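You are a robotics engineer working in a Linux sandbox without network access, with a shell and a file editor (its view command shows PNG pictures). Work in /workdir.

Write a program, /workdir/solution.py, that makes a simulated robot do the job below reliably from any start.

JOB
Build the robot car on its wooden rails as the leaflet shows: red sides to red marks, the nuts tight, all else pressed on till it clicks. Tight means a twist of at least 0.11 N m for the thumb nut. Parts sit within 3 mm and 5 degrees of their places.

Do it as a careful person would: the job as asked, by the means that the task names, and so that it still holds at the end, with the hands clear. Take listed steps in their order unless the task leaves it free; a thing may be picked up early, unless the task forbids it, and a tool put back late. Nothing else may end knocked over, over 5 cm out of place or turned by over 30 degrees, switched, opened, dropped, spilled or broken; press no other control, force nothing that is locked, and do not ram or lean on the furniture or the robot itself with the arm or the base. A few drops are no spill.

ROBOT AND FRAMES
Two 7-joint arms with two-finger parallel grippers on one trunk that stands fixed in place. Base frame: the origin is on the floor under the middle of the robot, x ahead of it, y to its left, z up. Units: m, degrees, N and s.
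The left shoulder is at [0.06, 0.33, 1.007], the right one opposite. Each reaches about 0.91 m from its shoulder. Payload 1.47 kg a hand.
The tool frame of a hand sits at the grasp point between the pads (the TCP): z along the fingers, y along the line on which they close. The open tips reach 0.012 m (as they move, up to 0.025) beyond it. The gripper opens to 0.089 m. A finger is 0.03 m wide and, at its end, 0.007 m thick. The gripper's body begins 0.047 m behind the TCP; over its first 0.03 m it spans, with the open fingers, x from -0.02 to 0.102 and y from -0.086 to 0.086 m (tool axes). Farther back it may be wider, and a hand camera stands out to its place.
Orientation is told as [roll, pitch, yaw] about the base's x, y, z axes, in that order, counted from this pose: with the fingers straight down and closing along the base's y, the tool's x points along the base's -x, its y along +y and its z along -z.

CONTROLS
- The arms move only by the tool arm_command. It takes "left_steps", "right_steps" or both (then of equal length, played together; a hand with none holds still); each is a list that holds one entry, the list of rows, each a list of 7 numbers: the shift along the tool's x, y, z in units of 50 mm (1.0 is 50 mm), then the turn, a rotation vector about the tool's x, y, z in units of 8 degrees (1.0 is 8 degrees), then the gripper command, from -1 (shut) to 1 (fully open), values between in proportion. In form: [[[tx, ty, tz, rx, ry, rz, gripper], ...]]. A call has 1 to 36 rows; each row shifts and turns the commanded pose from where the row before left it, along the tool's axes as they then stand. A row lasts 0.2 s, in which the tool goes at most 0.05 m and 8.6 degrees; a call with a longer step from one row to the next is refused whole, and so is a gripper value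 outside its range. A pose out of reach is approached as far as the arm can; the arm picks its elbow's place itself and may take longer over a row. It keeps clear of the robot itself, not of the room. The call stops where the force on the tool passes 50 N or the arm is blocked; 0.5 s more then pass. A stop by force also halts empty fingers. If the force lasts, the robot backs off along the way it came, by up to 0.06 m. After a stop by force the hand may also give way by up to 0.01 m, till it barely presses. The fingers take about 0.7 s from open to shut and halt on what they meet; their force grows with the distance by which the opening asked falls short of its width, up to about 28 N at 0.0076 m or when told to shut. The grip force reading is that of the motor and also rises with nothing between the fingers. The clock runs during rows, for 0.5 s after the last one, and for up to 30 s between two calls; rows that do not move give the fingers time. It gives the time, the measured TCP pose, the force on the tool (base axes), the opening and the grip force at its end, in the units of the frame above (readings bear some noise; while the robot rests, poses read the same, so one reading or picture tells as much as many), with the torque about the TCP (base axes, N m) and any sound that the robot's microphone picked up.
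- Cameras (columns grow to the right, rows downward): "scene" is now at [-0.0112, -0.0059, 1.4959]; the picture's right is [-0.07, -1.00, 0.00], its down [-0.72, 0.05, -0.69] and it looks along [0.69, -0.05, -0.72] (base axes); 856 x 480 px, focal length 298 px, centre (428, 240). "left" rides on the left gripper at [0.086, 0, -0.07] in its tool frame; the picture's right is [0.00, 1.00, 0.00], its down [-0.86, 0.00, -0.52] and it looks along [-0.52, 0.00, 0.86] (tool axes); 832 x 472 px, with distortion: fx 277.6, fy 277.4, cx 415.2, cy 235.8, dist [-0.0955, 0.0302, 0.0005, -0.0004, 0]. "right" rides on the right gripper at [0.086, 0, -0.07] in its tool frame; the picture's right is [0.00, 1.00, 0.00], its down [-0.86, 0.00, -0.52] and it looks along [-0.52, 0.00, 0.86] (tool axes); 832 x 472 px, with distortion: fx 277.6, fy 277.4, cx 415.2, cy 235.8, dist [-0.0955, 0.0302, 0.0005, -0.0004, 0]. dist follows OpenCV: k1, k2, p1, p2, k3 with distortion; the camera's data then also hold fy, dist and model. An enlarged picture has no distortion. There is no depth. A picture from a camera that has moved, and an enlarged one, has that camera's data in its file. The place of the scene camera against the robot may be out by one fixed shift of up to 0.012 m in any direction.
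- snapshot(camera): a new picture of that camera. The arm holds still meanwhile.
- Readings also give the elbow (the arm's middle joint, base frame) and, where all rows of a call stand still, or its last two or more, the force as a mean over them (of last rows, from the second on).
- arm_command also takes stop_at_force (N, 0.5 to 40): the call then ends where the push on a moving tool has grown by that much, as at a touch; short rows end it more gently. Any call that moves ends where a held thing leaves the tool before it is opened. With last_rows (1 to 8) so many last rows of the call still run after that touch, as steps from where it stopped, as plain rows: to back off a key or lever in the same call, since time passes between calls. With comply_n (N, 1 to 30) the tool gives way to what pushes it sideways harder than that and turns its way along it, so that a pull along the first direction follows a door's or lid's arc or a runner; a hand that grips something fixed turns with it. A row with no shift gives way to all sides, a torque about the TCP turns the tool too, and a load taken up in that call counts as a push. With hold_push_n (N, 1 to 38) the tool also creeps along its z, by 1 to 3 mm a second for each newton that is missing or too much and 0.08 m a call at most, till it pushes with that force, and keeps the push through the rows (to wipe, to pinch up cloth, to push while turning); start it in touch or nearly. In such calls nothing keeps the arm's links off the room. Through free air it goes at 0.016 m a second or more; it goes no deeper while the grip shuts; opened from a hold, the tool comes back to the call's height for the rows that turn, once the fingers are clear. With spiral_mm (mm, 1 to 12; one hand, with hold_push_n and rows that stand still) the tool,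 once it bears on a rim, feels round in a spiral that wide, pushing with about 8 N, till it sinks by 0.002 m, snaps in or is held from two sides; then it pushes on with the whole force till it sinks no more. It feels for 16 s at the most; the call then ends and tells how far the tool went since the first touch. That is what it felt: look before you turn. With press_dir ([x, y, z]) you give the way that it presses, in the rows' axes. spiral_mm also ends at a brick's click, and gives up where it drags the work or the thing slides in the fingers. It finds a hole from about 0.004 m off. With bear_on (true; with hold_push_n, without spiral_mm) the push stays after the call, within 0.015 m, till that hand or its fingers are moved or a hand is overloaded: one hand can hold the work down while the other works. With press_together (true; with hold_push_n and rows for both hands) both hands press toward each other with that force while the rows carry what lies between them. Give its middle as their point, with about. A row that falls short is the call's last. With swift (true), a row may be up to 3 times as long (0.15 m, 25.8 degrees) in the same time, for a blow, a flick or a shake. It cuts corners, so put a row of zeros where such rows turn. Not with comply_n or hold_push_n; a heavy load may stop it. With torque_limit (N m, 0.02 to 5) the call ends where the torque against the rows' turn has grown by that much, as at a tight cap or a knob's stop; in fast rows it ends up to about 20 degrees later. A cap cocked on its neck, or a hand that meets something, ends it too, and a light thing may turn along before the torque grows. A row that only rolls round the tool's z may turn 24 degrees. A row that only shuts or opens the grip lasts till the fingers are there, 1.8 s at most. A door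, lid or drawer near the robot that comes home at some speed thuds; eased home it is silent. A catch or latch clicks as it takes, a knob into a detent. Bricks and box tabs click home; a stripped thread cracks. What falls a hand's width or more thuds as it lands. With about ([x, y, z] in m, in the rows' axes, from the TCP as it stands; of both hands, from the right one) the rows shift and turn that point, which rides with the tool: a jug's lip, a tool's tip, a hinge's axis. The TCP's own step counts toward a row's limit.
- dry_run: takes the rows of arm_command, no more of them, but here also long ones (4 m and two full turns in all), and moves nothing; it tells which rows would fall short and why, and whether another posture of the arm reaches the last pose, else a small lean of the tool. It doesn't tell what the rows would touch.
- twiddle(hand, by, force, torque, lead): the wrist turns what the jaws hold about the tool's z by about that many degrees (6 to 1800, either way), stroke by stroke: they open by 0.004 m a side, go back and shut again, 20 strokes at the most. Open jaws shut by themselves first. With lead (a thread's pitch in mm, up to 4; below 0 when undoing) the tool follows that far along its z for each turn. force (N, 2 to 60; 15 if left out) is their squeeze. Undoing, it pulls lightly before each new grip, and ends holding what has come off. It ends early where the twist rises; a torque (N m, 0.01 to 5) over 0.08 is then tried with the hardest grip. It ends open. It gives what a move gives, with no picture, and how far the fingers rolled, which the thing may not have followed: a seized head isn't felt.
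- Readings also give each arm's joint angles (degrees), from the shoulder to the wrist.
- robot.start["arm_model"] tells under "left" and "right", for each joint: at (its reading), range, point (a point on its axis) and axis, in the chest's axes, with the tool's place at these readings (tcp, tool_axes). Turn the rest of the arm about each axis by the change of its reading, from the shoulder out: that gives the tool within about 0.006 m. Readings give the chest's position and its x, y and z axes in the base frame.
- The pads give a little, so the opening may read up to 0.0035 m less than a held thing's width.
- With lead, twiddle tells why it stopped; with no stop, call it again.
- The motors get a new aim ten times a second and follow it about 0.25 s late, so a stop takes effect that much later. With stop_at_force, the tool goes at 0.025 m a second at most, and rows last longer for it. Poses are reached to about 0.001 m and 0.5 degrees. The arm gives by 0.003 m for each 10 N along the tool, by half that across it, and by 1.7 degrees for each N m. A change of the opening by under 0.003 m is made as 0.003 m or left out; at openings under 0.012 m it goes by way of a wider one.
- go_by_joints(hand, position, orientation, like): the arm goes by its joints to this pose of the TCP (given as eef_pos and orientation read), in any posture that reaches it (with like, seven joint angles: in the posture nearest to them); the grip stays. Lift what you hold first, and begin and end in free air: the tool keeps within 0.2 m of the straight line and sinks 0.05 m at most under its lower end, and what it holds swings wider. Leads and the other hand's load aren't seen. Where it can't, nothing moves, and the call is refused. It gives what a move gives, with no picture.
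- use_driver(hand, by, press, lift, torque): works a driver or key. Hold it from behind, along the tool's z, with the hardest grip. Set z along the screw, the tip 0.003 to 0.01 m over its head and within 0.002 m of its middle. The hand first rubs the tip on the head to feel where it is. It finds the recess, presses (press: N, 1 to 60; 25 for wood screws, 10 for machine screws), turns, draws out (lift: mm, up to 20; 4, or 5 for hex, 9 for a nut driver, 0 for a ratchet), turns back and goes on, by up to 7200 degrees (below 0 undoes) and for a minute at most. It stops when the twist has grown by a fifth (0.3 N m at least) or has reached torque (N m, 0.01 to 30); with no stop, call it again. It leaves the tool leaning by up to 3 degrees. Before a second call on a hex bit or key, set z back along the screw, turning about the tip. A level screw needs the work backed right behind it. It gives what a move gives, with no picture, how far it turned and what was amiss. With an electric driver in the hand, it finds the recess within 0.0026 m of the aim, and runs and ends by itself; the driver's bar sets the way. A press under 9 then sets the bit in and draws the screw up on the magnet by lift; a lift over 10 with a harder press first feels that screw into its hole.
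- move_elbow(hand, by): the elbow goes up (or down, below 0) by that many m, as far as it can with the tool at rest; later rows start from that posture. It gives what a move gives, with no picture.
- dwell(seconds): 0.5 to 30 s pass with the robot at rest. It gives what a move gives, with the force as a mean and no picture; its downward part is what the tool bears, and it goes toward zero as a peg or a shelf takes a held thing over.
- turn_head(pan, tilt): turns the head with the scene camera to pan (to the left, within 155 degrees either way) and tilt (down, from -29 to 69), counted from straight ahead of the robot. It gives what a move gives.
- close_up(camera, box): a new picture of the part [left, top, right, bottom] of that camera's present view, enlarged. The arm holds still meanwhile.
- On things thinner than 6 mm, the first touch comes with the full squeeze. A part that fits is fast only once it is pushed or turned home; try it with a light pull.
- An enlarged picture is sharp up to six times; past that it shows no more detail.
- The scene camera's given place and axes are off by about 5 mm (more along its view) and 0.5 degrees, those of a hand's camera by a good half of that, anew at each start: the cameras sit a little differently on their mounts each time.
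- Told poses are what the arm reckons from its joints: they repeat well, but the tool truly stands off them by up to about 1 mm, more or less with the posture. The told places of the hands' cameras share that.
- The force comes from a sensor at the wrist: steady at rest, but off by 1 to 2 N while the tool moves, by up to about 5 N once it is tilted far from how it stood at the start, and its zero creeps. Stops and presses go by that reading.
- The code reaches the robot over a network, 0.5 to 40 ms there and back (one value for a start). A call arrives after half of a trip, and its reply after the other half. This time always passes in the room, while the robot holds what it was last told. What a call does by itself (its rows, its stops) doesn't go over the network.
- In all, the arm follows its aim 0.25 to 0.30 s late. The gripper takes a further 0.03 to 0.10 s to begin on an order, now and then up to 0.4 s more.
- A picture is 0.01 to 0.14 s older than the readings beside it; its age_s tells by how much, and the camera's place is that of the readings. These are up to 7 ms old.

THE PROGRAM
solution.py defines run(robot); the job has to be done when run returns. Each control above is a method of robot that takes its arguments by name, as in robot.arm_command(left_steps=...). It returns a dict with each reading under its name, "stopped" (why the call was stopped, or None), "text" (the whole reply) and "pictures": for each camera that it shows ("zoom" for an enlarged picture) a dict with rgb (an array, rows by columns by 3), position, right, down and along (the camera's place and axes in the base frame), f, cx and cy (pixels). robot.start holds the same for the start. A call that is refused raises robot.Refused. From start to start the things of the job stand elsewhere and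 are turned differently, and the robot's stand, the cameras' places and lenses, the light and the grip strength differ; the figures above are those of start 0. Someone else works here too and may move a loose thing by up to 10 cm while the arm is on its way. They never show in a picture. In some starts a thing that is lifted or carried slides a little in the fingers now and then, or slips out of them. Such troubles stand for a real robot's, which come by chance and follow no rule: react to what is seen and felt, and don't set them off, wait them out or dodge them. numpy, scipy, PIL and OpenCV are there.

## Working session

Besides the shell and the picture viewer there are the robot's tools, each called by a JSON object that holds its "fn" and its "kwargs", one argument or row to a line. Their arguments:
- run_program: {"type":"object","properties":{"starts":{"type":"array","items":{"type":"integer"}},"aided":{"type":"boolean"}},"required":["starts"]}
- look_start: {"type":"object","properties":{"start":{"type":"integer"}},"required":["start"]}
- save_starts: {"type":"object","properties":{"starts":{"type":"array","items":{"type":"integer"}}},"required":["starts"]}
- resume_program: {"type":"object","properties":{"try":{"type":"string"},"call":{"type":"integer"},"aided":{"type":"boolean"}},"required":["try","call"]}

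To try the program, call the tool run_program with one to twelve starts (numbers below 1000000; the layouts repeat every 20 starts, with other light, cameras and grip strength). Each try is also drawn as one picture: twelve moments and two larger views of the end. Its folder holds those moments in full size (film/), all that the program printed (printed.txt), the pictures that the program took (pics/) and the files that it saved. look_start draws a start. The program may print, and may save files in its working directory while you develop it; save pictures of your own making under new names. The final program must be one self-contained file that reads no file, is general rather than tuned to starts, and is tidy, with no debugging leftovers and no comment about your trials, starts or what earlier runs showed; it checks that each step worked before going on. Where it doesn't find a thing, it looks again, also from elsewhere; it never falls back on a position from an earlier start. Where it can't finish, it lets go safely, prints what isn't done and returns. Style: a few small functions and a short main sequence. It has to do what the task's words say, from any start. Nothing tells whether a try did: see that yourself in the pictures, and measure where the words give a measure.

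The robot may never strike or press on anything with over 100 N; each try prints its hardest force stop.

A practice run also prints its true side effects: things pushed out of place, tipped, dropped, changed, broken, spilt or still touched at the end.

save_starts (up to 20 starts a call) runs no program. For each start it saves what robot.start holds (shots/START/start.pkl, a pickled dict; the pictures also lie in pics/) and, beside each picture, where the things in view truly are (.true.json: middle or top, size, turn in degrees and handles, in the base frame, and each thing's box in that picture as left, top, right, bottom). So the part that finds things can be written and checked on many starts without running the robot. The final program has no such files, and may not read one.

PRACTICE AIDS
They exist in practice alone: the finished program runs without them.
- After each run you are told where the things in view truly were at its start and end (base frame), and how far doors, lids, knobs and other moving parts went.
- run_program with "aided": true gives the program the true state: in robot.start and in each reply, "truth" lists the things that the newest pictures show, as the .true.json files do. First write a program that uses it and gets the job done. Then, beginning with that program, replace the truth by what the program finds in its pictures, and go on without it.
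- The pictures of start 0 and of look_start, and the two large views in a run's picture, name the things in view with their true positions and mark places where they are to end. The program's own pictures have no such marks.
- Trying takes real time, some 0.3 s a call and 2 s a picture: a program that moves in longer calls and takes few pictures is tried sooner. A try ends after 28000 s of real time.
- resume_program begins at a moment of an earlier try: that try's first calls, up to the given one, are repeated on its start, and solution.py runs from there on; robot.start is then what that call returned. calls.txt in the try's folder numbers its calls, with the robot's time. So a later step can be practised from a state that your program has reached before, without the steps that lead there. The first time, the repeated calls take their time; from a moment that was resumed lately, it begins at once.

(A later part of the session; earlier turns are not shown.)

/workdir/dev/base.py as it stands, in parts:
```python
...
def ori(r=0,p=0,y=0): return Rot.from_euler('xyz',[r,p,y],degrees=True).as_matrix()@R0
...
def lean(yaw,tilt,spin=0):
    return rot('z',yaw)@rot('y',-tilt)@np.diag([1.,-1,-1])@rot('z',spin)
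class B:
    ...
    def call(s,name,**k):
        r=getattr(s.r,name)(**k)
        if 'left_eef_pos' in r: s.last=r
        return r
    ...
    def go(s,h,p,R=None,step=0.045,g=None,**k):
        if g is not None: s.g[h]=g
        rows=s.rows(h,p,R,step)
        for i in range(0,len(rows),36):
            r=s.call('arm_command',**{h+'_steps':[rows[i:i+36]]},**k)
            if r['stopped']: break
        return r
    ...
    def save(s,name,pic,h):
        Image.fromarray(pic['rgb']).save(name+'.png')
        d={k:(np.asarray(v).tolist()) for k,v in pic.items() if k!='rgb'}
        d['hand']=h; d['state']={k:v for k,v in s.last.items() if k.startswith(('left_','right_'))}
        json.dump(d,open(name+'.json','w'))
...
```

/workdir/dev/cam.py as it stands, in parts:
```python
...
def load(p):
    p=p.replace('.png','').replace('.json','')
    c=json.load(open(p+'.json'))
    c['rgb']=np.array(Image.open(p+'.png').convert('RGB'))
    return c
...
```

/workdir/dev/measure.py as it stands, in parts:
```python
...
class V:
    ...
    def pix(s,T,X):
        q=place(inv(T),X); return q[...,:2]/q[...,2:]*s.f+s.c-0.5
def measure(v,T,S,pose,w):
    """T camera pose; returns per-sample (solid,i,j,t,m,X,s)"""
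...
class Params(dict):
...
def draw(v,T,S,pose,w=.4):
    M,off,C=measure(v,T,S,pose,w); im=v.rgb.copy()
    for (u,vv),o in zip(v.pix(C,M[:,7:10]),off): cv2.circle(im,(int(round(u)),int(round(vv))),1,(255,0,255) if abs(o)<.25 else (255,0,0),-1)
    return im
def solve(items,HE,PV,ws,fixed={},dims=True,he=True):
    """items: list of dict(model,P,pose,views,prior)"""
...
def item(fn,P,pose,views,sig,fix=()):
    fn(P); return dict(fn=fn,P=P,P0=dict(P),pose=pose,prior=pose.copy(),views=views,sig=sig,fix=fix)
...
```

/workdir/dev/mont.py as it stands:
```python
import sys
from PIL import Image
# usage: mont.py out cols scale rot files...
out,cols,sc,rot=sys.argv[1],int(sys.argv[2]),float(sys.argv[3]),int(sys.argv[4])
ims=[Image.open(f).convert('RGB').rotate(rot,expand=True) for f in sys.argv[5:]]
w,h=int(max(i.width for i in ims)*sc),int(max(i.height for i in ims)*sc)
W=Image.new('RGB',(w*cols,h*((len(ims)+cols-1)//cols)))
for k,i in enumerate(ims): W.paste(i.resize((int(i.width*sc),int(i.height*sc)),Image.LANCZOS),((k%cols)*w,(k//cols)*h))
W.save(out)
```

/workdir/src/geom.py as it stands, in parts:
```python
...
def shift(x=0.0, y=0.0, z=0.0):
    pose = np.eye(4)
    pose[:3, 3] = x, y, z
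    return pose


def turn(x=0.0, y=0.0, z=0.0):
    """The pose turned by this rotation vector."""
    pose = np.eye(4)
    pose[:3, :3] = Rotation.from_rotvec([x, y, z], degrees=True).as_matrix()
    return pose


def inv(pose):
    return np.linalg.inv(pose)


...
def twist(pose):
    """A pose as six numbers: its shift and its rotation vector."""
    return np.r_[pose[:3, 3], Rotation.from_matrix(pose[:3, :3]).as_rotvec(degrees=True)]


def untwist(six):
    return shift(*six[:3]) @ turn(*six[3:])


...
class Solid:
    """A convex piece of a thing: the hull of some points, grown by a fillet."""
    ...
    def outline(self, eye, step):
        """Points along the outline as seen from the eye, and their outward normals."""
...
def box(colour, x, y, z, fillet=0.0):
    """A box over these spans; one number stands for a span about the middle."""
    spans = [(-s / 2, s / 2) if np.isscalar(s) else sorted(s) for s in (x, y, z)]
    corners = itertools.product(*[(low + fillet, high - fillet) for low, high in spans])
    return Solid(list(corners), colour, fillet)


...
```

```bash
cd /workdir; cat > /tmp/a.py <<'EOF'
import sys; sys.path[:0]=['dev','src']
from measure import *
import io,contextlib
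HE,PV,F=pickle.load(open('dev/fit005.pkl','rb'))
D='runs/005_start0/'
vs=lambda pat:[V(f) for f in sorted(glob.glob(D+pat+'.png'))]
S=[3,3,3,.1,.1,1]
I=dict(pack=item(models.pack,Params(),shift(650.6,-270.3,749.8),vs('pack?'),S,('h',)),
 head=item(models.head,Params(d=10,lz=14,z0=6,bd=19,bw=45,bh=6,lx=8),shift(585.8,-355.6,751.7),vs('head?'),S,('h',)),
 strap=item(models.strap,Params(),shift(586.2,-260.7,749.7),vs('strapR?'),S,()),
 motor=item(models.motor,Params(F['motorR'][0]),F['motorR'][1],vs('motorR?'),S,()),
 spacer=item(models.spacer,Params(),shift(711,-240.3,749.7),vs('spacer?'),S,('h',)),
 nut=item(models.nut,Params(d=18),shift(696,-320.3,749.7),vs('nut?'),S,()),
 driver=item(models.driver,Params(F['driver'][0],t=1.6,w=42),F['driver'][1],vs('driver?'),S,('w',)),
 module=item(models.module,Params(F['module'][0],w=24),F['module'][1],vs('module?'),S,()),
 deck=item(models.deck,Params(F['deck'][0],w=108),F['deck'][1]@shift(z=-1),vs('deck?'),S,('w',)))
PV={}
for n,it in I.items():
    with contextlib.redirect_stdout(io.StringIO()): solve([it],dict(HE),PV,[1.5,1,1,1,.7,.7,.5,.5,.3,.3],he=False)
    print(n,twist(it['pose']),' '.join(f'{k}={v:.2f}' for k,v in it['P'].items()))
    for v in it['views']: Image.fromarray(draw(v,v.T0@untwist(HE[v.hand])@untwist(PV[v.key]),it['fn'](it['P']),it['pose'])).save('/tmp/o_'+v.name.split('/')[-1])
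EOF
python3 /tmp/a.py; cd /tmp;  python3 /workdir/dev/mont.py /tmp/m.png 3 0.6 0 o_head1.png o_head3.png o_pack3.png
```

```text
pack [ 650.75 -270.43  750.2    -0.     -0.14    0.17] d=18.81 h=28.00 w=55.66 r=1.34 g=-19.89 rr=-19.97
head [ 585.92 -355.8   752.45   -0.01   -0.03    0.09] d=9.83 lz=15.07 z0=6.96 bd=18.16 bw=44.10 bh=6.97 lx=8.29 w=75.91 h=23.00 r=1.91 y1=14.06 y2=28.01 ld=9.61
strap [ 585.96 -260.94  751.05   -0.02   -0.01    0.09] w=30.83 h=24.27 d=11.99 t=3.44 r=0.92 ld=12.07 lo=15.41 li=12.35
motor [ 618.32 -190.61  750.32    0.01    0.13    0.19] gl=37.00 gh=22.53 gw=18.99 z=11.32 r=2.08 cd=19.04 c1=25.38 kd=19.00 c2=39.28 pd=17.62 c3=44.47 sx=7.54 sz=11.30 sd=5.35 sy=20.01
spacer [ 710.75 -239.93  749.81    0.     -0.01   -0.05] h=36.00 d=11.69 b=4.63
nut [ 695.72 -320.48  750.27    0.01    0.      0.11] d=17.96 h=11.70 b=4.66
driver [651.3  160.29 751.6    0.02   0.07   0.17] z=8.22 d=27.91 w=42.00 t=0.16 rs=-11.44 h0=-5.13 h1=8.87 hw=21.91 h=23.31 t0=-5.61 t1=5.36 ty0=14.13 ty1=20.50 th=17.40 hz=8.32
module [610.76 240.13 750.44   0.05   0.06   0.15] h=21.09 d=44.90 w=24.01 r=2.13 ld=33.94 lw=15.96
deck [772.97 234.97 764.59   0.05   0.04   0.14] t=0.51 d=148.03 w=108.00 m0=-37.78 m1=11.75 mw=30.64 mh=12.36 a0=41.58 a1=54.52 aw=12.99 ah=11.42 rx=63.99 ry=38.00 fx=-64.02 fy=44.98 b=4.43
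```

View /tmp/m.png

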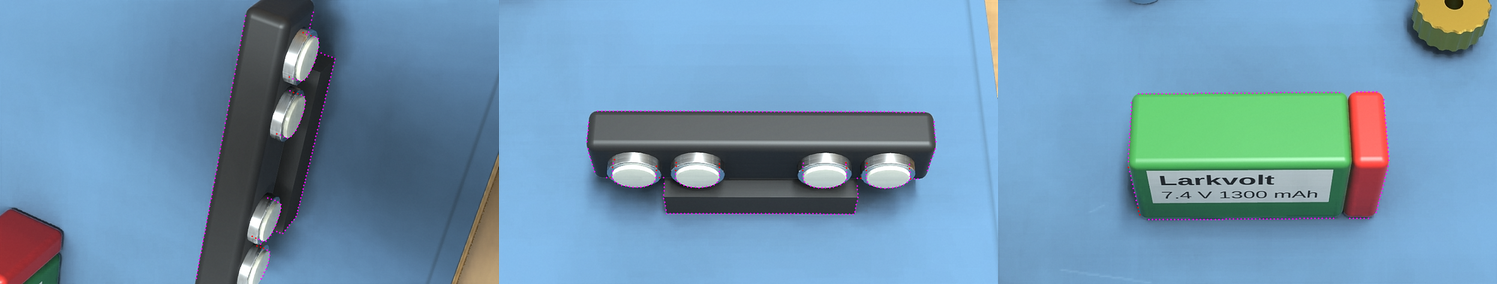

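```bash
cd /workdir; cat >> dev/models.py <<'EOF'
def reach(g): return -29.94+np.sqrt(55**2-(g/2-9)**2)
def fingers(P,g):
    S=[];L=reach(g)+P('dz',0);w=P('w',16);c=P('c',1);pw=P('pw',15);pc=P('pc',1.5)
    def slab(y0,y1,w,z1,z0,c,cz):
        return Solid([(sx*x,y,z) for sx in(1,-1) for y in(y0,y1) for x,z in((w,z0),(w,z1-cz),(w-c,z1))],'black')
    for s in(1,-1):
        S+=[slab(s*(g/2+P('y0',1.5)),s*(g/2+P('y1',7)),w,L,L-40,c,P('cz',1)),slab(s*(g/2+P('yp',0)),s*(g/2+P('y0',1.5)),pw,L-P('pz',1),L-39,pc,pc)]
        S+=[box('black',P('kw',18),(s*(g/2+7),s*(g/2+P('ky',14))),(L-60,L-P('kz',16)))]
    return S
EOF
cat > /tmp/a.py <<'EOF'
import sys; sys.path[:0]=['dev','src']
from measure import *
HE,PV,F=pickle.load(open('dev/fit005.pkl','rb'))
D='runs/005_start0/'
ims=[]
for n in('fingR_89_1','fingR_60_1','fingR_20_1','fingL_20_1'):
    v=V(D+n+'.png'); st=v.state; h=v.hand
    T=shift(*np.array(st[h+'_eef_pos'])*1000); T[:3,:3]=Rotation.from_euler('xyz',st[h+'_orientation'],degrees=True).as_matrix()@np.diag([-1,1,-1])
    print(n,st[h+'_finger_gap'],twist(inv(T)@v.T0))
    C=inv(T)@v.T0@untwist(HE[h]); im=(255*(v.rgb/255)**.6).astype(np.uint8)
    for so in models.fingers(Params(),st[h+'_finger_gap']*1000):
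        for u in v.pix(C,so.outline(C[:3,3],1)[0]): cv2.circle(im,(int(u[0]),int(u[1])),1,(255,0,255),-1)
    ims.append(im)
Image.fromarray(np.vstack([np.hstack(ims[:2]),np.hstack(ims[2:])])).save('/tmp/m.png')
EOF
python3 /tmp/a.py
```

```text
fingR_89_1 0.0887 [ 85.63   0.32 -69.65 -24.37 -24.44  87.48]
fingR_60_1 0.06 [ 85.63   0.32 -69.65 -24.37 -24.45  87.48]
fingR_20_1 0.0199 [ 85.63   0.32 -69.65 -24.37 -24.45  87.48]
fingL_20_1 0.0199 [ 87.2   -0.76 -69.69 -24.38 -24.34  87.57]
```

View /tmp/m.png

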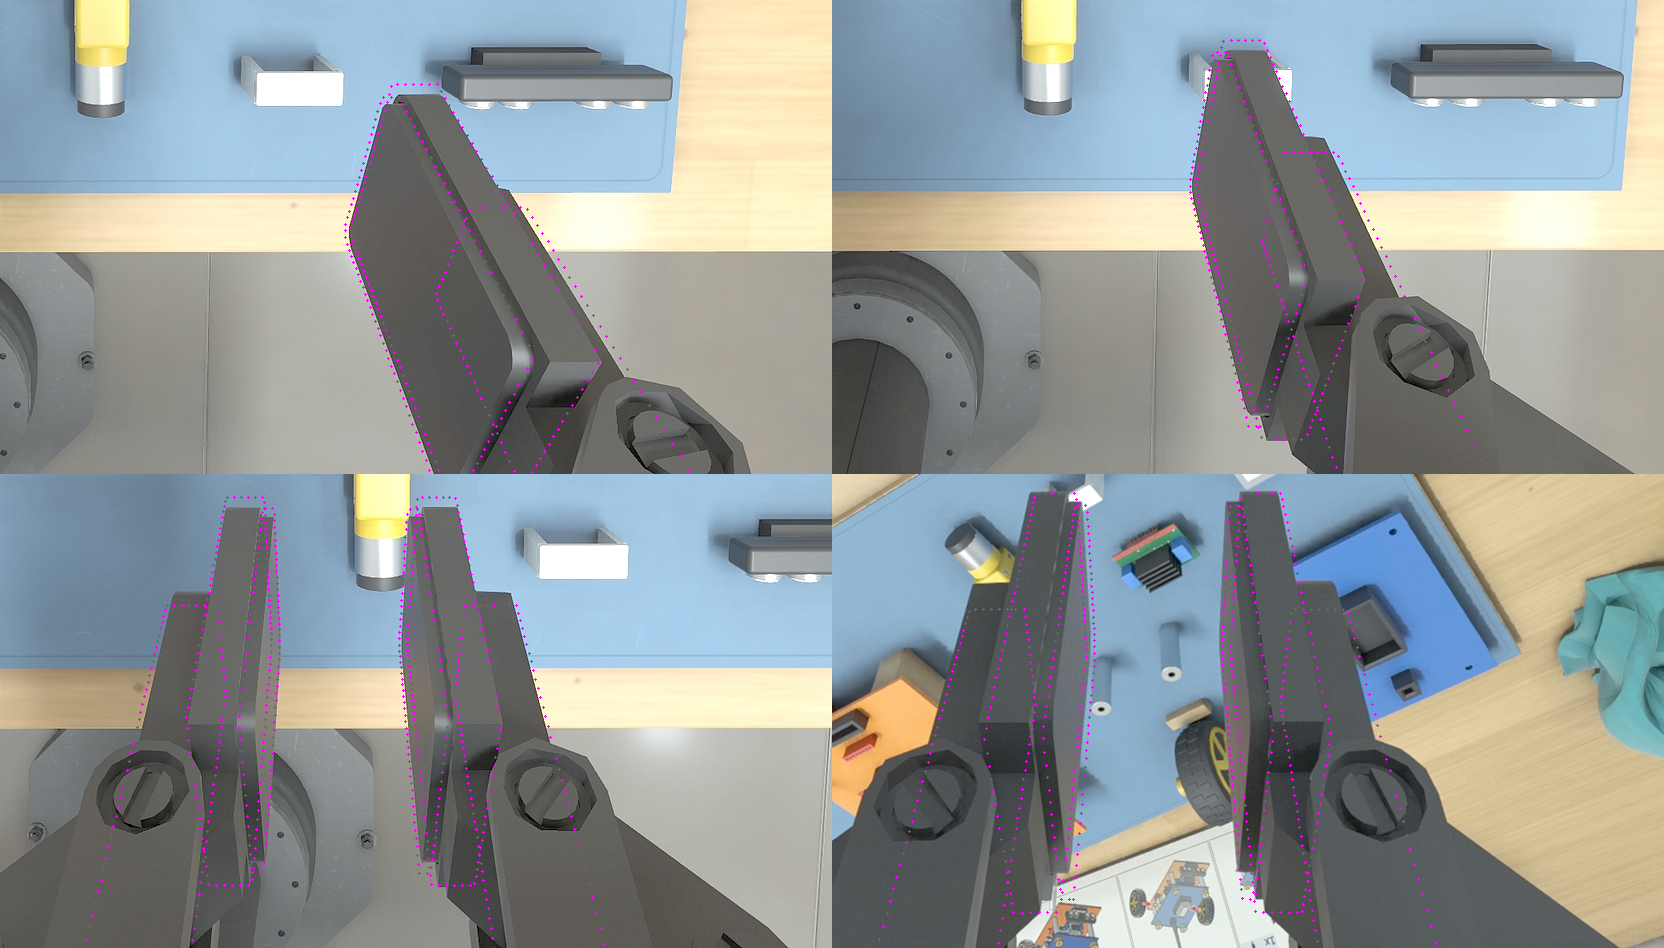

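```bash
cd /workdir; cat > /tmp/a.py <<'EOF'
import sys; sys.path[:0]=['dev','src']
from measure import *
D='runs/005_start0/'
seen=set();R={'left':[],'right':[]}
for f in sorted(glob.glob(D+'*.json')):
    if 'calib' in f: continue
    v=V(f); st=v.state; h=v.hand
    if v.key in seen: continue
    seen.add(v.key)
    T=shift(*np.array(st[h+'_eef_pos'])*1000); T[:3,:3]=Rotation.from_euler('xyz',st[h+'_orientation'],degrees=True).as_matrix()@np.diag([-1,1,-1])
    R[h].append((f.split('/')[-1],inv(T)@v.T0,T))
for h in R:
    M=untwist(np.mean([twist(c) for n,c,T in R[h]],0)); print(h,twist(M))
    for n,c,T in R[h][:14]: print(n,c[:3,3],twist(c@inv(M))[3:],'world',T[:3,:3]@(c[:3,3]-M[:3,3]))
    print(np.std([c[:3,3] for n,c,T in R[h]],0))
EOF
python3 /tmp/a.py
```

```text
left [ 85.8    0.1  -70.3  -24.4  -24.41  87.55]
chL3.json [ 86.32   0.97 -69.95] [ 0.03 -0.09 -0.04] world [-0.63 -0.6  -0.62]
chL3_0.json [ 85.91   1.   -69.93] [ 0.07 -0.1   0.  ] world [-0.63 -0.2  -0.72]
chL4.json [ 85.53  -0.18 -70.01] [0.03 0.03 0.04] world [-0.21 -0.09 -0.43]
deck0.json [ 85.14   0.15 -70.43] [0.06 0.01 0.  ] world [-0.64 -0.06 -0.21]
deck1.json [ 86.63   1.15 -70.05] [-0.   -0.05  0.  ] world [-0.71 -1.   -0.6 ]
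deck2.json [ 85.68  -1.03 -70.51] [-0.06  0.07 -0.01] world [-1.12  0.07 -0.28]
deck3.json [ 85.31   0.14 -70.84] [0.06 0.01 0.02] world [-0.72 -0.04 -0.16]
driver0.json [ 85.16  -0.07 -70.11] [ 0.03 -0.02 -0.01] world [-0.46  0.17 -0.48]
driver1.json [ 86.2    1.06 -70.02] [ 0.02 -0.06 -0.  ] world [-0.67 -0.56 -0.63]
driver2.json [ 86.08  -1.24 -70.53] [-0.06  0.11 -0.03] world [-1.25  0.51 -0.33]
driver3.json [ 85.46   0.14 -70.45] [0.12 0.   0.01] world [-0.3  -0.04 -0.22]
fingL_20.json [ 87.2   -0.76 -69.69] [-0.04  0.05  0.  ] world [-1.63  0.07 -0.63]
module0.json [ 85.21  -0.17 -70.24] [-0.    0.02 -0.02] world [-0.48  0.27 -0.35]
module1.json [ 86.15   0.76 -69.98] [-0.04 -0.03  0.02] world [-0.4  -0.46 -0.54]
[0.53 0.81 0.33]
right [ 85.84   0.08 -69.81 -24.39 -24.42  87.54]
ant0.json [ 85.32   0.33 -69.86] [0.01 0.04 0.03] world [-0.47 -0.26 -0.21]
ant1.json [ 86.28   0.55 -69.47] [-0.04 -0.01  0.02] world [-0.2  -0.52 -0.48]
ant2.json [ 86.16  -1.09 -69.52] [-0.01  0.03 -0.07] world [-0.87  0.53 -0.72]
ant3.json [ 85.47  -0.02 -70.03] [-0.04  0.01  0.03] world [-0.37  0.1  -0.21]
chR0.json [ 85.69  -0.1  -69.81] [-0.02 -0.05 -0.03] world [-0.13  0.18 -0.08]
chR1.json [ 85.8    0.26 -69.33] [-0.05  0.    0.06] world [ 0.19 -0.13 -0.46]
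chR1_0.json [ 86.28   0.62 -69.48] [-0.04  0.02  0.12] world [ 0.69 -0.33 -0.16]
chR2.json [ 85.52   0.   -69.77] [ 0.05 -0.03  0.01] world [-0.16  0.02 -0.28]
chR3.json [ 86.54   0.48 -69.97] [-0.    0.02  0.03] world [ 0.08 -0.82  0.07]
chR3_0.json [ 86.85   0.55 -70.07] [ 0.    0.06 -0.07] world [ 0.18 -1.12  0.17]
chR4.json [ 86.17  -0.89 -69.78] [-0.06  0.07 -0.06] world [-0.85  0.38 -0.42]
chR4_0.json [ 86.03  -0.83 -70.12] [-0.05  0.15  0.01] world [-0.95  0.18 -0.12]
fingR_20.json [ 85.63   0.32 -69.65] [ 0.04 -0.01 -0.05] world [-0.12 -0.24 -0.23]
head0.json [ 85.63   0.38 -69.76] [-0.01 -0.05  0.04] world [-0.15 -0.31 -0.15]
[0.43 0.54 0.26]
```

```bash
cd /workdir
cat > /tmp/a.py <<'EOF'
import sys; sys.path[:0]=['dev','src']
from measure import *
import measure, io, contextlib
HE,PV,F=pickle.load(open('dev/fit005.pkl','rb'))
D='runs/005_start0/'
MOUNT=shift(86,0,-70)@turn(-24.4,-24.41,87.55)
def fm(P,g):
    S=models.fingers(P,g)
    for k,so in enumerate(S):
        if k%3==2: so.colour='black'
    return S
P=Params(kz=12,kw=16,ky=13); items=[]
for h in 'RL':
  for g in(89,60,40,20):
    vs=[V(D+f'fing{h}_{g}_{k}.png') for k in(-1,1)]
    for v in vs: v.T0=MOUNT.copy(); v.key=v.hand
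    gap=vs[0].state[vs[0].hand+'_finger_gap']*1000
    items.append(item(lambda P,gap=gap:fm(P,gap),P,np.eye(4),vs,[1e-3]*6,()))
HE2={k:v.copy() for k,v in HE.items()}; PV={}
with contextlib.redirect_stdout(io.StringIO()): solve(items,HE2,PV,[1.5,1,1],he=False,dims=False)
solve(items,HE2,PV,[1,.7,.7,.5,.5,.3,.3,.2],he=False)
print(PV,' '.join(f'{k}={v:.2f}' for k,v in P.items()))
ims=[draw(it['views'][1],MOUNT@untwist(HE[it['views'][1].hand])@untwist(PV[it['views'][1].key]),it['fn'](P),np.eye(4)) for it in(items[0],items[7])]
Image.fromarray(np.hstack(ims)).save('/tmp/m.png')
EOF
python3 /tmp/a.py
```

```text
1 median 0.137 {'right': array([-1.62, -3.  , -5.77, -0.17, -0.01,  0.02]), 'left': array([ 0.9 ,  0.38,  2.95,  0.06,  0.26, -0.02])}
0.7 median 0.081 {'right': array([-1.62, -3.  , -5.77, -0.17, -0.01,  0.02]), 'left': array([ 0.9 ,  0.38,  2.95,  0.06,  0.26, -0.02])}
0.7 median 0.069 {'right': array([-1.62, -3.  , -5.77, -0.17, -0.01,  0.02]), 'left': array([ 0.9 ,  0.38,  2.95,  0.06,  0.26, -0.02])}
0.5 median 0.063 {'right': array([-1.62, -3.  , -5.77, -0.17, -0.01,  0.02]), 'left': array([ 0.9 ,  0.38,  2.95,  0.06,  0.26, -0.02])}
0.5 median 0.059 {'right': array([-1.62, -3.  , -5.77, -0.17, -0.01,  0.02]), 'left': array([ 0.9 ,  0.38,  2.95,  0.06,  0.26, -0.02])}
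0.3 median 0.056 {'right': array([-1.62, -3.  , -5.77, -0.17, -0.01,  0.02]), 'left': array([ 0.9 ,  0.38,  2.95,  0.06,  0.26, -0.02])}
0.3 median 0.055 {'right': array([-1.62, -3.  , -5.77, -0.17, -0.01,  0.02]), 'left': array([ 0.9 ,  0.38,  2.95,  0.06,  0.26, -0.02])}
0.2 median 0.055 {'right': array([-1.62, -3.  , -5.77, -0.17, -0.01,  0.02]), 'left': array([ 0.9 ,  0.38,  2.95,  0.06,  0.26, -0.02])}
{'right': array([ 0.23, -0.18,  0.37,  0.02, -0.01,  0.04]), 'left': array([-0.03,  0.01, -0.5 ,  0.01,  0.01,  0.09])} kz=11.66 kw=15.74 ky=13.96 dz=0.05 w=15.87 c=1.07 pw=14.68 pc=1.82 y0=2.06 y1=6.98 cz=1.10 yp=0.00 pz=1.39
```

View /tmp/m.png

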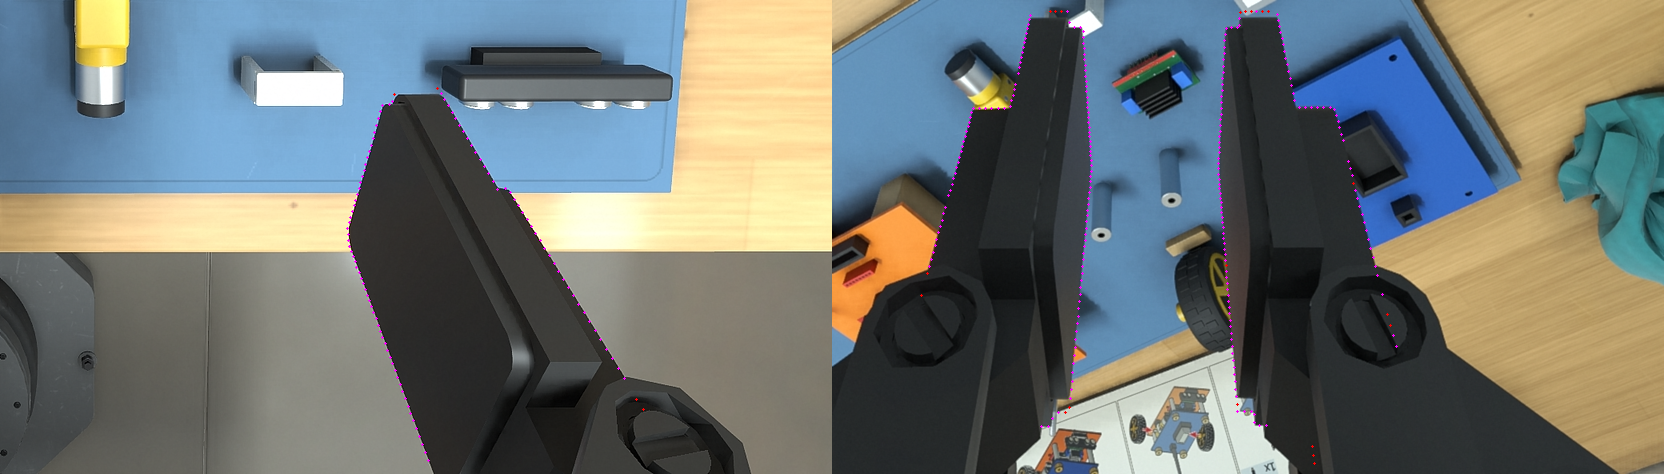

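```bash
cd /workdir; sed -i 's/P=Params(kz=12,kw=16,ky=13)/P=Params(kz=11.66,kw=15.74,ky=14,c=2,cz=2,y0=2,pz=1.4,pw=14.7,pc=1.8,w=15.9)/' /tmp/a.py; python3 /tmp/a.py | tail -1
cat dev/base.py > solution.py; cat >> solution.py <<'EOF'
def run(robot):
    b=B(robot)
    def sh(h,tag):
        r=b.last; print(tag,h,r['clock'],r[h+'_eef_pos'],r[h+'_orientation'],r[h+'_joint angles'],r[h+'_elbow'],r[h+'_wrist_force'],r[h+'_wrist_torque'],r['stopped'])
    def cam(h):
        return np.array(robot.close_up(camera=h,box=[400,200,480,260])['pictures']['zoom']['position'])*1000
    b.go('right',(0.45,-0.35,1.05),ori())
    b.go('left',(0.48,0.15,1.05),ori())
    b.call('arm_command',left_steps=[[[0,0,0,0,0,-22.5/8,1]]*8],right_steps=[[[0,0,0,0,0,22.5/8,1]]*8])
    sh('left','flip');sh('right','flip')
    h='left'
    for p,t in[((0.6,0.1,0.9),25),((0.58,0.24,0.85),25),((0.76,0.23,0.9),25),((0.76,-0.02,0.9),25),((0.79,-0.016,0.9),32),((0.66,-0.05,0.88),25),((0.58,0.24,0.85),25),((0.5,0.25,0.95),25),((0.76,-0.02,0.9),25)]:
        b.go(h,p,lean(0,t)); sh(h,p)
    r=b.call('move_elbow',hand=h,by=0.1); sh(h,'elbow'); print(r['text'][-200:])
    b.go(h,(0.73,-0.02,0.9),lean(0,25)); sh(h,'')
    c0=cam(h)
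    for k in range(3):
        b.call('dwell',seconds=0.5); print('settle',cam(h)-c0,b.last[h+'_eef_pos'])
    c0=cam(h);R=lean(0,25)
    for d in[(0.2,0,0),(0.2,0,0),(0.5,0,0),(-0.5,0,0),(0,.3,0),(0,.3,0),(0,-.6,0),(0,0,-10),(0,0,10),(0,0,-.5),(2,2,0)]:
        b.call('arm_command',left_steps=[[[*map(float,R.T@d/50),0,0,0,1]]]); c=cam(h)
        b.call('dwell',seconds=0.5); c1=cam(h); print(d,c-c0,c1-c0,b.last[h+'_eef_pos']); c0=c1
    b.go(h,(0.5,0.25,0.95),lean(0,25))
    h='right'
    for p,t in[((0.6,-0.2,0.9),25),((0.58,-0.35,0.85),25),((0.8,-0.34,0.92),25),((0.79,-0.016,0.9),32),((0.66,-0.05,0.88),25),((0.5,-0.35,0.95),25)]:
        b.go(h,p,lean(0,t)); sh(h,p)
EOF
```

```text
{'right': array([ 0.24, -0.16,  0.4 ,  0.02, -0.01,  0.05]), 'left': array([-0.02,  0.03, -0.48,  0.01,  0.01,  0.09])} kz=11.54 kw=15.57 ky=13.98 c=2.29 cz=2.41 y0=2.03 pz=1.35 pw=14.68 pc=1.85 w=15.78 dz=0.00 y1=7.01 yp=-0.01
```

{"fn": "run_program", "kwargs": {
  "starts": [0]
}}

```text
start 0: the program ran to its end; ended at 63 s after 73 calls; force stops 0; side effects: none; picture: runs/006_start0/film.png
truly, at the start (base frame, m): gear motor middle [0.607, 0.085, 0.762], turned 177.0 degrees; gear motor middle [0.606, -0.195, 0.762], turned 3.0 degrees; long spacer middle [0.712, 0.08, 0.769], turned -90.0 degrees; long spacer middle [0.712, -0.19, 0.769], turned -90.0 degrees; long spacer middle [0.712, 0.13, 0.769], turned -90.0 degrees; long spacer middle [0.712, -0.24, 0.769], turned -90.0 degrees; upper deck middle [0.774, 0.235, 0.77], turned -90.0 degrees; motor strap middle [0.587, 0.15, 0.763], turned -90.0 degrees; motor strap middle [0.587, -0.26, 0.763], turned -90.0 degrees; green power pack middle [0.652, -0.27, 0.765], turned -90.0 degrees; motor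 driver unit middle [0.652, 0.16, 0.764], turned -90.0 degrees; headlight bar middle [0.586, -0.355, 0.764], turned -90.0 degrees; thumb nut middle [0.747, -0.32, 0.757], turned -90.0 degrees; thumb nut middle [0.747, -0.37, 0.757], turned -90.0 degrees; thumb nut middle [0.697, -0.32, 0.757], turned -90.0 degrees; thumb nut middle [0.697, -0.37, 0.757], turned -90.0 degrees
truly, at the end (base frame, m): gear motor middle [0.607, 0.085, 0.762], turned 177.0 degrees; gear motor middle [0.606, -0.195, 0.762], turned 3.0 degrees; long spacer middle [0.712, 0.08, 0.769], turned -90.0 degrees; long spacer middle [0.712, -0.19, 0.769], turned -90.0 degrees; long spacer middle [0.712, 0.13, 0.769], turned -90.0 degrees; long spacer middle [0.712, -0.24, 0.769], turned -90.0 degrees; upper deck middle [0.774, 0.235, 0.77], turned -90.0 degrees; motor strap middle [0.587, 0.15, 0.763], turned -90.0 degrees; motor strap middle [0.587, -0.26, 0.763], turned -90.0 degrees; green power pack middle [0.652, -0.27, 0.765], turned -90.0 degrees; motor driver unit middle [0.652, 0.16, 0.764], turned -90.0 degrees; headlight bar middle [0.586, -0.355, 0.764], turned -90.0 degrees; thumb nut middle [0.747, -0.32, 0.757], turned -90.0 degrees; thumb nut middle [0.747, -0.37, 0.757], turned -90.0 degrees; thumb nut middle [0.697, -0.32, 0.757], turned -90.0 degrees; thumb nut middle [0.697, -0.37, 0.757], turned -90.0 degrees
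1.6, 55.0, -4.9, 53.2, -10.1, 50.3, 34.8] [0.292, 0.1922, 1.1318] [0.1, 0.5, -1.1] [-0.04, -0.09, -0.05] None
, -32.6, 120.6, -11.4, 77.7, 7.4]
right_elbow: [0.025, -0.39, 1.2961]
chest position: [-0.0, 0.0002, 1.007]
chest axes: [[1.0, 0.0, 0.0], [0.0, 1.0, 0.0], [0.0, 0.0, 1.0]]
head pan, tilt: [-3.8, 46.3]
 left 23.3 [0.7311, -0.0198, 0.8985] [-0.1, 25.0, -179.9] [34.0, 47.7, -6.0, 66.6, -11.7, 44.9, 37.8] [0.2721, 0.1942, 1.1662] [-0.1, 0.8, -0.7] [-0.08, -0.09, -0.07] None
settle [ 0.  -0.1  0.3] [0.7312, -0.0199, 0.8988]
settle [ 0.  -0.1  0.3] [0.7312, -0.0199, 0.8987]
settle [ 0.  -0.1  0.3] [0.7312, -0.0199, 0.8987]
(0.2, 0, 0) [ 0.  -0.1  0. ] [0. 0. 0.] [0.7312, -0.0199, 0.8987]
(0.2, 0, 0) [0. 0. 0.] [0. 0. 0.] [0.7312, -0.0199, 0.8987]
(0.5, 0, 0) [ 0.8 -0.4  0. ] [ 0.8 -0.5  0.1] [0.7323, -0.0199, 0.8987]
(-0.5, 0, 0) [-1.   0.   0.1] [-0.9  0.   0. ] [0.7313, -0.0199, 0.8988]
(0, 0.3, 0) [0.  0.1 0. ] [0.  0.1 0. ] [0.7313, -0.0199, 0.8988]
(0, 0.3, 0) [0. 0. 0.] [ 0.  -0.1  0. ] [0.7313, -0.0199, 0.8988]
(0, -0.6, 0) [0.  0.1 0. ] [0. 0. 0.] [0.7313, -0.0199, 0.8988]
(0, 0, -10) [  0.1  -0.2 -10.2] [  0.1  -0.2 -10. ] [0.7315, -0.0202, 0.8888]
(0, 0, 10) [ 0.   0.1 10. ] [ 0.   0.2 10.3] [0.7309, -0.02, 0.8989]
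(0, 0, -0.5) [ 0.  -0.1  0. ] [0. 0. 0.] [0.7309, -0.02, 0.8988]
(2, 2, 0) [ 1.9  1.8 -1.2] [ 1.9  1.9 -1.1] [0.7332, -0.018, 0.898]
(0.6, -0.2, 0.9) right 52.5 [0.6001, -0.2005, 0.9005] [-0.1, 25.1, 179.9] [41.0, 9.1, -26.9, 128.5, -7.1, 19.2, 21.6] [0.145, -0.2871, 1.289] [0.2, -0.6, 1.1] [0.09, 0.09, 0.03] None
(0.58, -0.35, 0.85) right 53.9 [0.5795, -0.3496, 0.8497] [-0.3, 25.2, 179.9] [16.9, 9.5, -17.0, 138.0, 19.4, 8.2, -17.9] [0.1579, -0.3159, 1.2881] [1.0, 0.1, 0.3] [0.02, 0.14, 0.01] None
(0.8, -0.34, 0.92) right 55.6 [0.8013, -0.3407, 0.9194] [0.3, 24.5, -179.9] [12.6, 41.7, -19.0, 76.2, 18.6, 40.1, -10.9] [0.2898, -0.2961, 1.1931] [0.1, -0.1, 0.8] [0.03, 0.05, 0.01] None
(0.79, -0.016, 0.9) right 58.6 [0.7905, -0.0172, 0.9005] [0.1, 32.1, 180.0] [41.3, 55.7, -27.3, 61.1, 10.4, 38.0, 24.3] [0.2769, -0.1712, 1.1342] [0.8, -0.7, 1.1] [0.11, 0.19, 0.06] None
(0.66, -0.05, 0.88) right 60.9 [0.6597, -0.0489, 0.8784] [-0.3, 25.3, 180.0] [53.7, 32.4, -29.9, 101.8, 6.9, 27.2, 25.2] [0.1969, -0.1879, 1.2301] [0.3, 0.1, 0.5] [0.0, 0.07, 0.0] None
(0.5, -0.35, 0.95) right 63.0 [0.4991, -0.3491, 0.9511] [0.1, 25.2, -179.8] [43.5, -27.2, -46.9, 147.0, -36.0, 30.9, 23.2] [0.0121, -0.4279, 1.2839] [0.4, -0.7, 0.7] [0.09, 0.12, 0.04] None
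```

```bash
cd /workdir; head -11 runs/006_start0/printed.txt | cut -c1-190
```

```text
flip left 4.4 [0.4804, 0.15, 1.0499] [0.1, -0.1, -179.9] [31.4, -4.3, -8.0, 108.1, -0.4, 76.3, 23.7] [0.0889, 0.321, 1.3029] [0.0, 0.2, 0.2] [-0.02, 0.01, 0.0] None
flip right 4.4 [0.4503, -0.3499, 1.0496] [0.0, -0.1, 179.7] [35.8, -20.9, -32.6, 120.6, -11.4, 77.6, 7.7] [0.0252, -0.39, 1.2968] [-0.1, -0.4, 0.6] [0.06, -0.02, 0.0] None
(0.6, 0.1, 0.9) left 6.2 [0.5998, 0.0996, 0.9003] [0.1, 25.0, 179.9] [33.0, 14.1, -8.6, 119.5, -19.6, 25.0, 41.2] [0.166, 0.2701, 1.279] [0.1, 0.6, -0.8] [-0.07, -0.08, -0.06] None
(0.58, 0.24, 0.85) left 7.6 [0.5793, 0.2395, 0.8502] [0.0, 25.0, 179.8] [19.4, 10.1, -10.1, 136.3, -14.4, 9.3, 23.3] [0.16, 0.3049, 1.2859] [-0.5, 0.6, -1.1] [-0.09, -0.16, -0.06] None
(0.76, 0.23, 0.9) left 9.3 [0.761, 0.2317, 0.8998] [-0.1, 25.0, -179.6] [13.4, 34.5, -5.8, 89.6, -1.6, 31.4, 10.9] [0.265, 0.2871, 1.2191] [0.5, 0.3, -1.2] [-0.02, -0.06, -0.04] None
(0.76, -0.02, 0.9) left 11.2 [0.758, -0.0199, 0.8995] [-0.1, 25.1, -180.0] [33.9, 54.9, -8.8, 54.2, -7.0, 49.6, 33.8] [0.2881, 0.186, 1.133] [-0.2, 0.6, -0.9] [-0.07, -0.11, -0.07] None
(0.79, -0.016, 0.9) left 12.1 [0.7906, -0.0157, 0.9006] [0.0, 31.9, 179.8] [33.5, 58.4, -10.9, 51.4, -8.9, 43.0, 34.9] [0.2959, 0.1853, 1.1172] [0.6, 1.1, -0.4] [-0.09, 0.0, -0.11] None
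(0.66, -0.05, 0.88) left 13.7 [0.66, -0.0499, 0.88] [-0.1, 25.3, 179.9] [44.7, 39.2, -12.2, 84.7, -11.8, 36.8, 44.7] [0.2279, 0.18, 1.202] [0.2, 0.6, -1.2] [-0.08, -0.08, -0.07] None
(0.58, 0.24, 0.85) left 16.5 [0.5803, 0.2388, 0.8498] [-0.1, 24.8, 179.9] [24.4, 10.6, -14.6, 136.1, -11.3, 9.5, 21.2] [0.1599, 0.2988, 1.2861] [-0.2, 1.0, -0.9] [-0.12, -0.12, -0.08] None
(0.5, 0.25, 0.95) left 17.7 [0.4994, 0.2505, 0.9497] [-0.1, 25.0, 179.9] [25.5, -17.8, -14.5, 146.7, -19.8, 27.2, 26.4] [0.0282, 0.36, 1.3021] [-0.4, 1.2, -1.0] [-0.14, -0.14, -0.09] None
(0.76, -0.02, 0.9) left 20.9 [0.7616, -0.0185, 0.9025] [0.5, 25.0, -179.7] [31.6, 55.3, -4.9, 52.7, -10.0, 50.4, 34.7] [0.2929, 0.192, 1.1311] [-0.4, 0.6, -1.1] [-0.05, -0.16, -0.06] None
```

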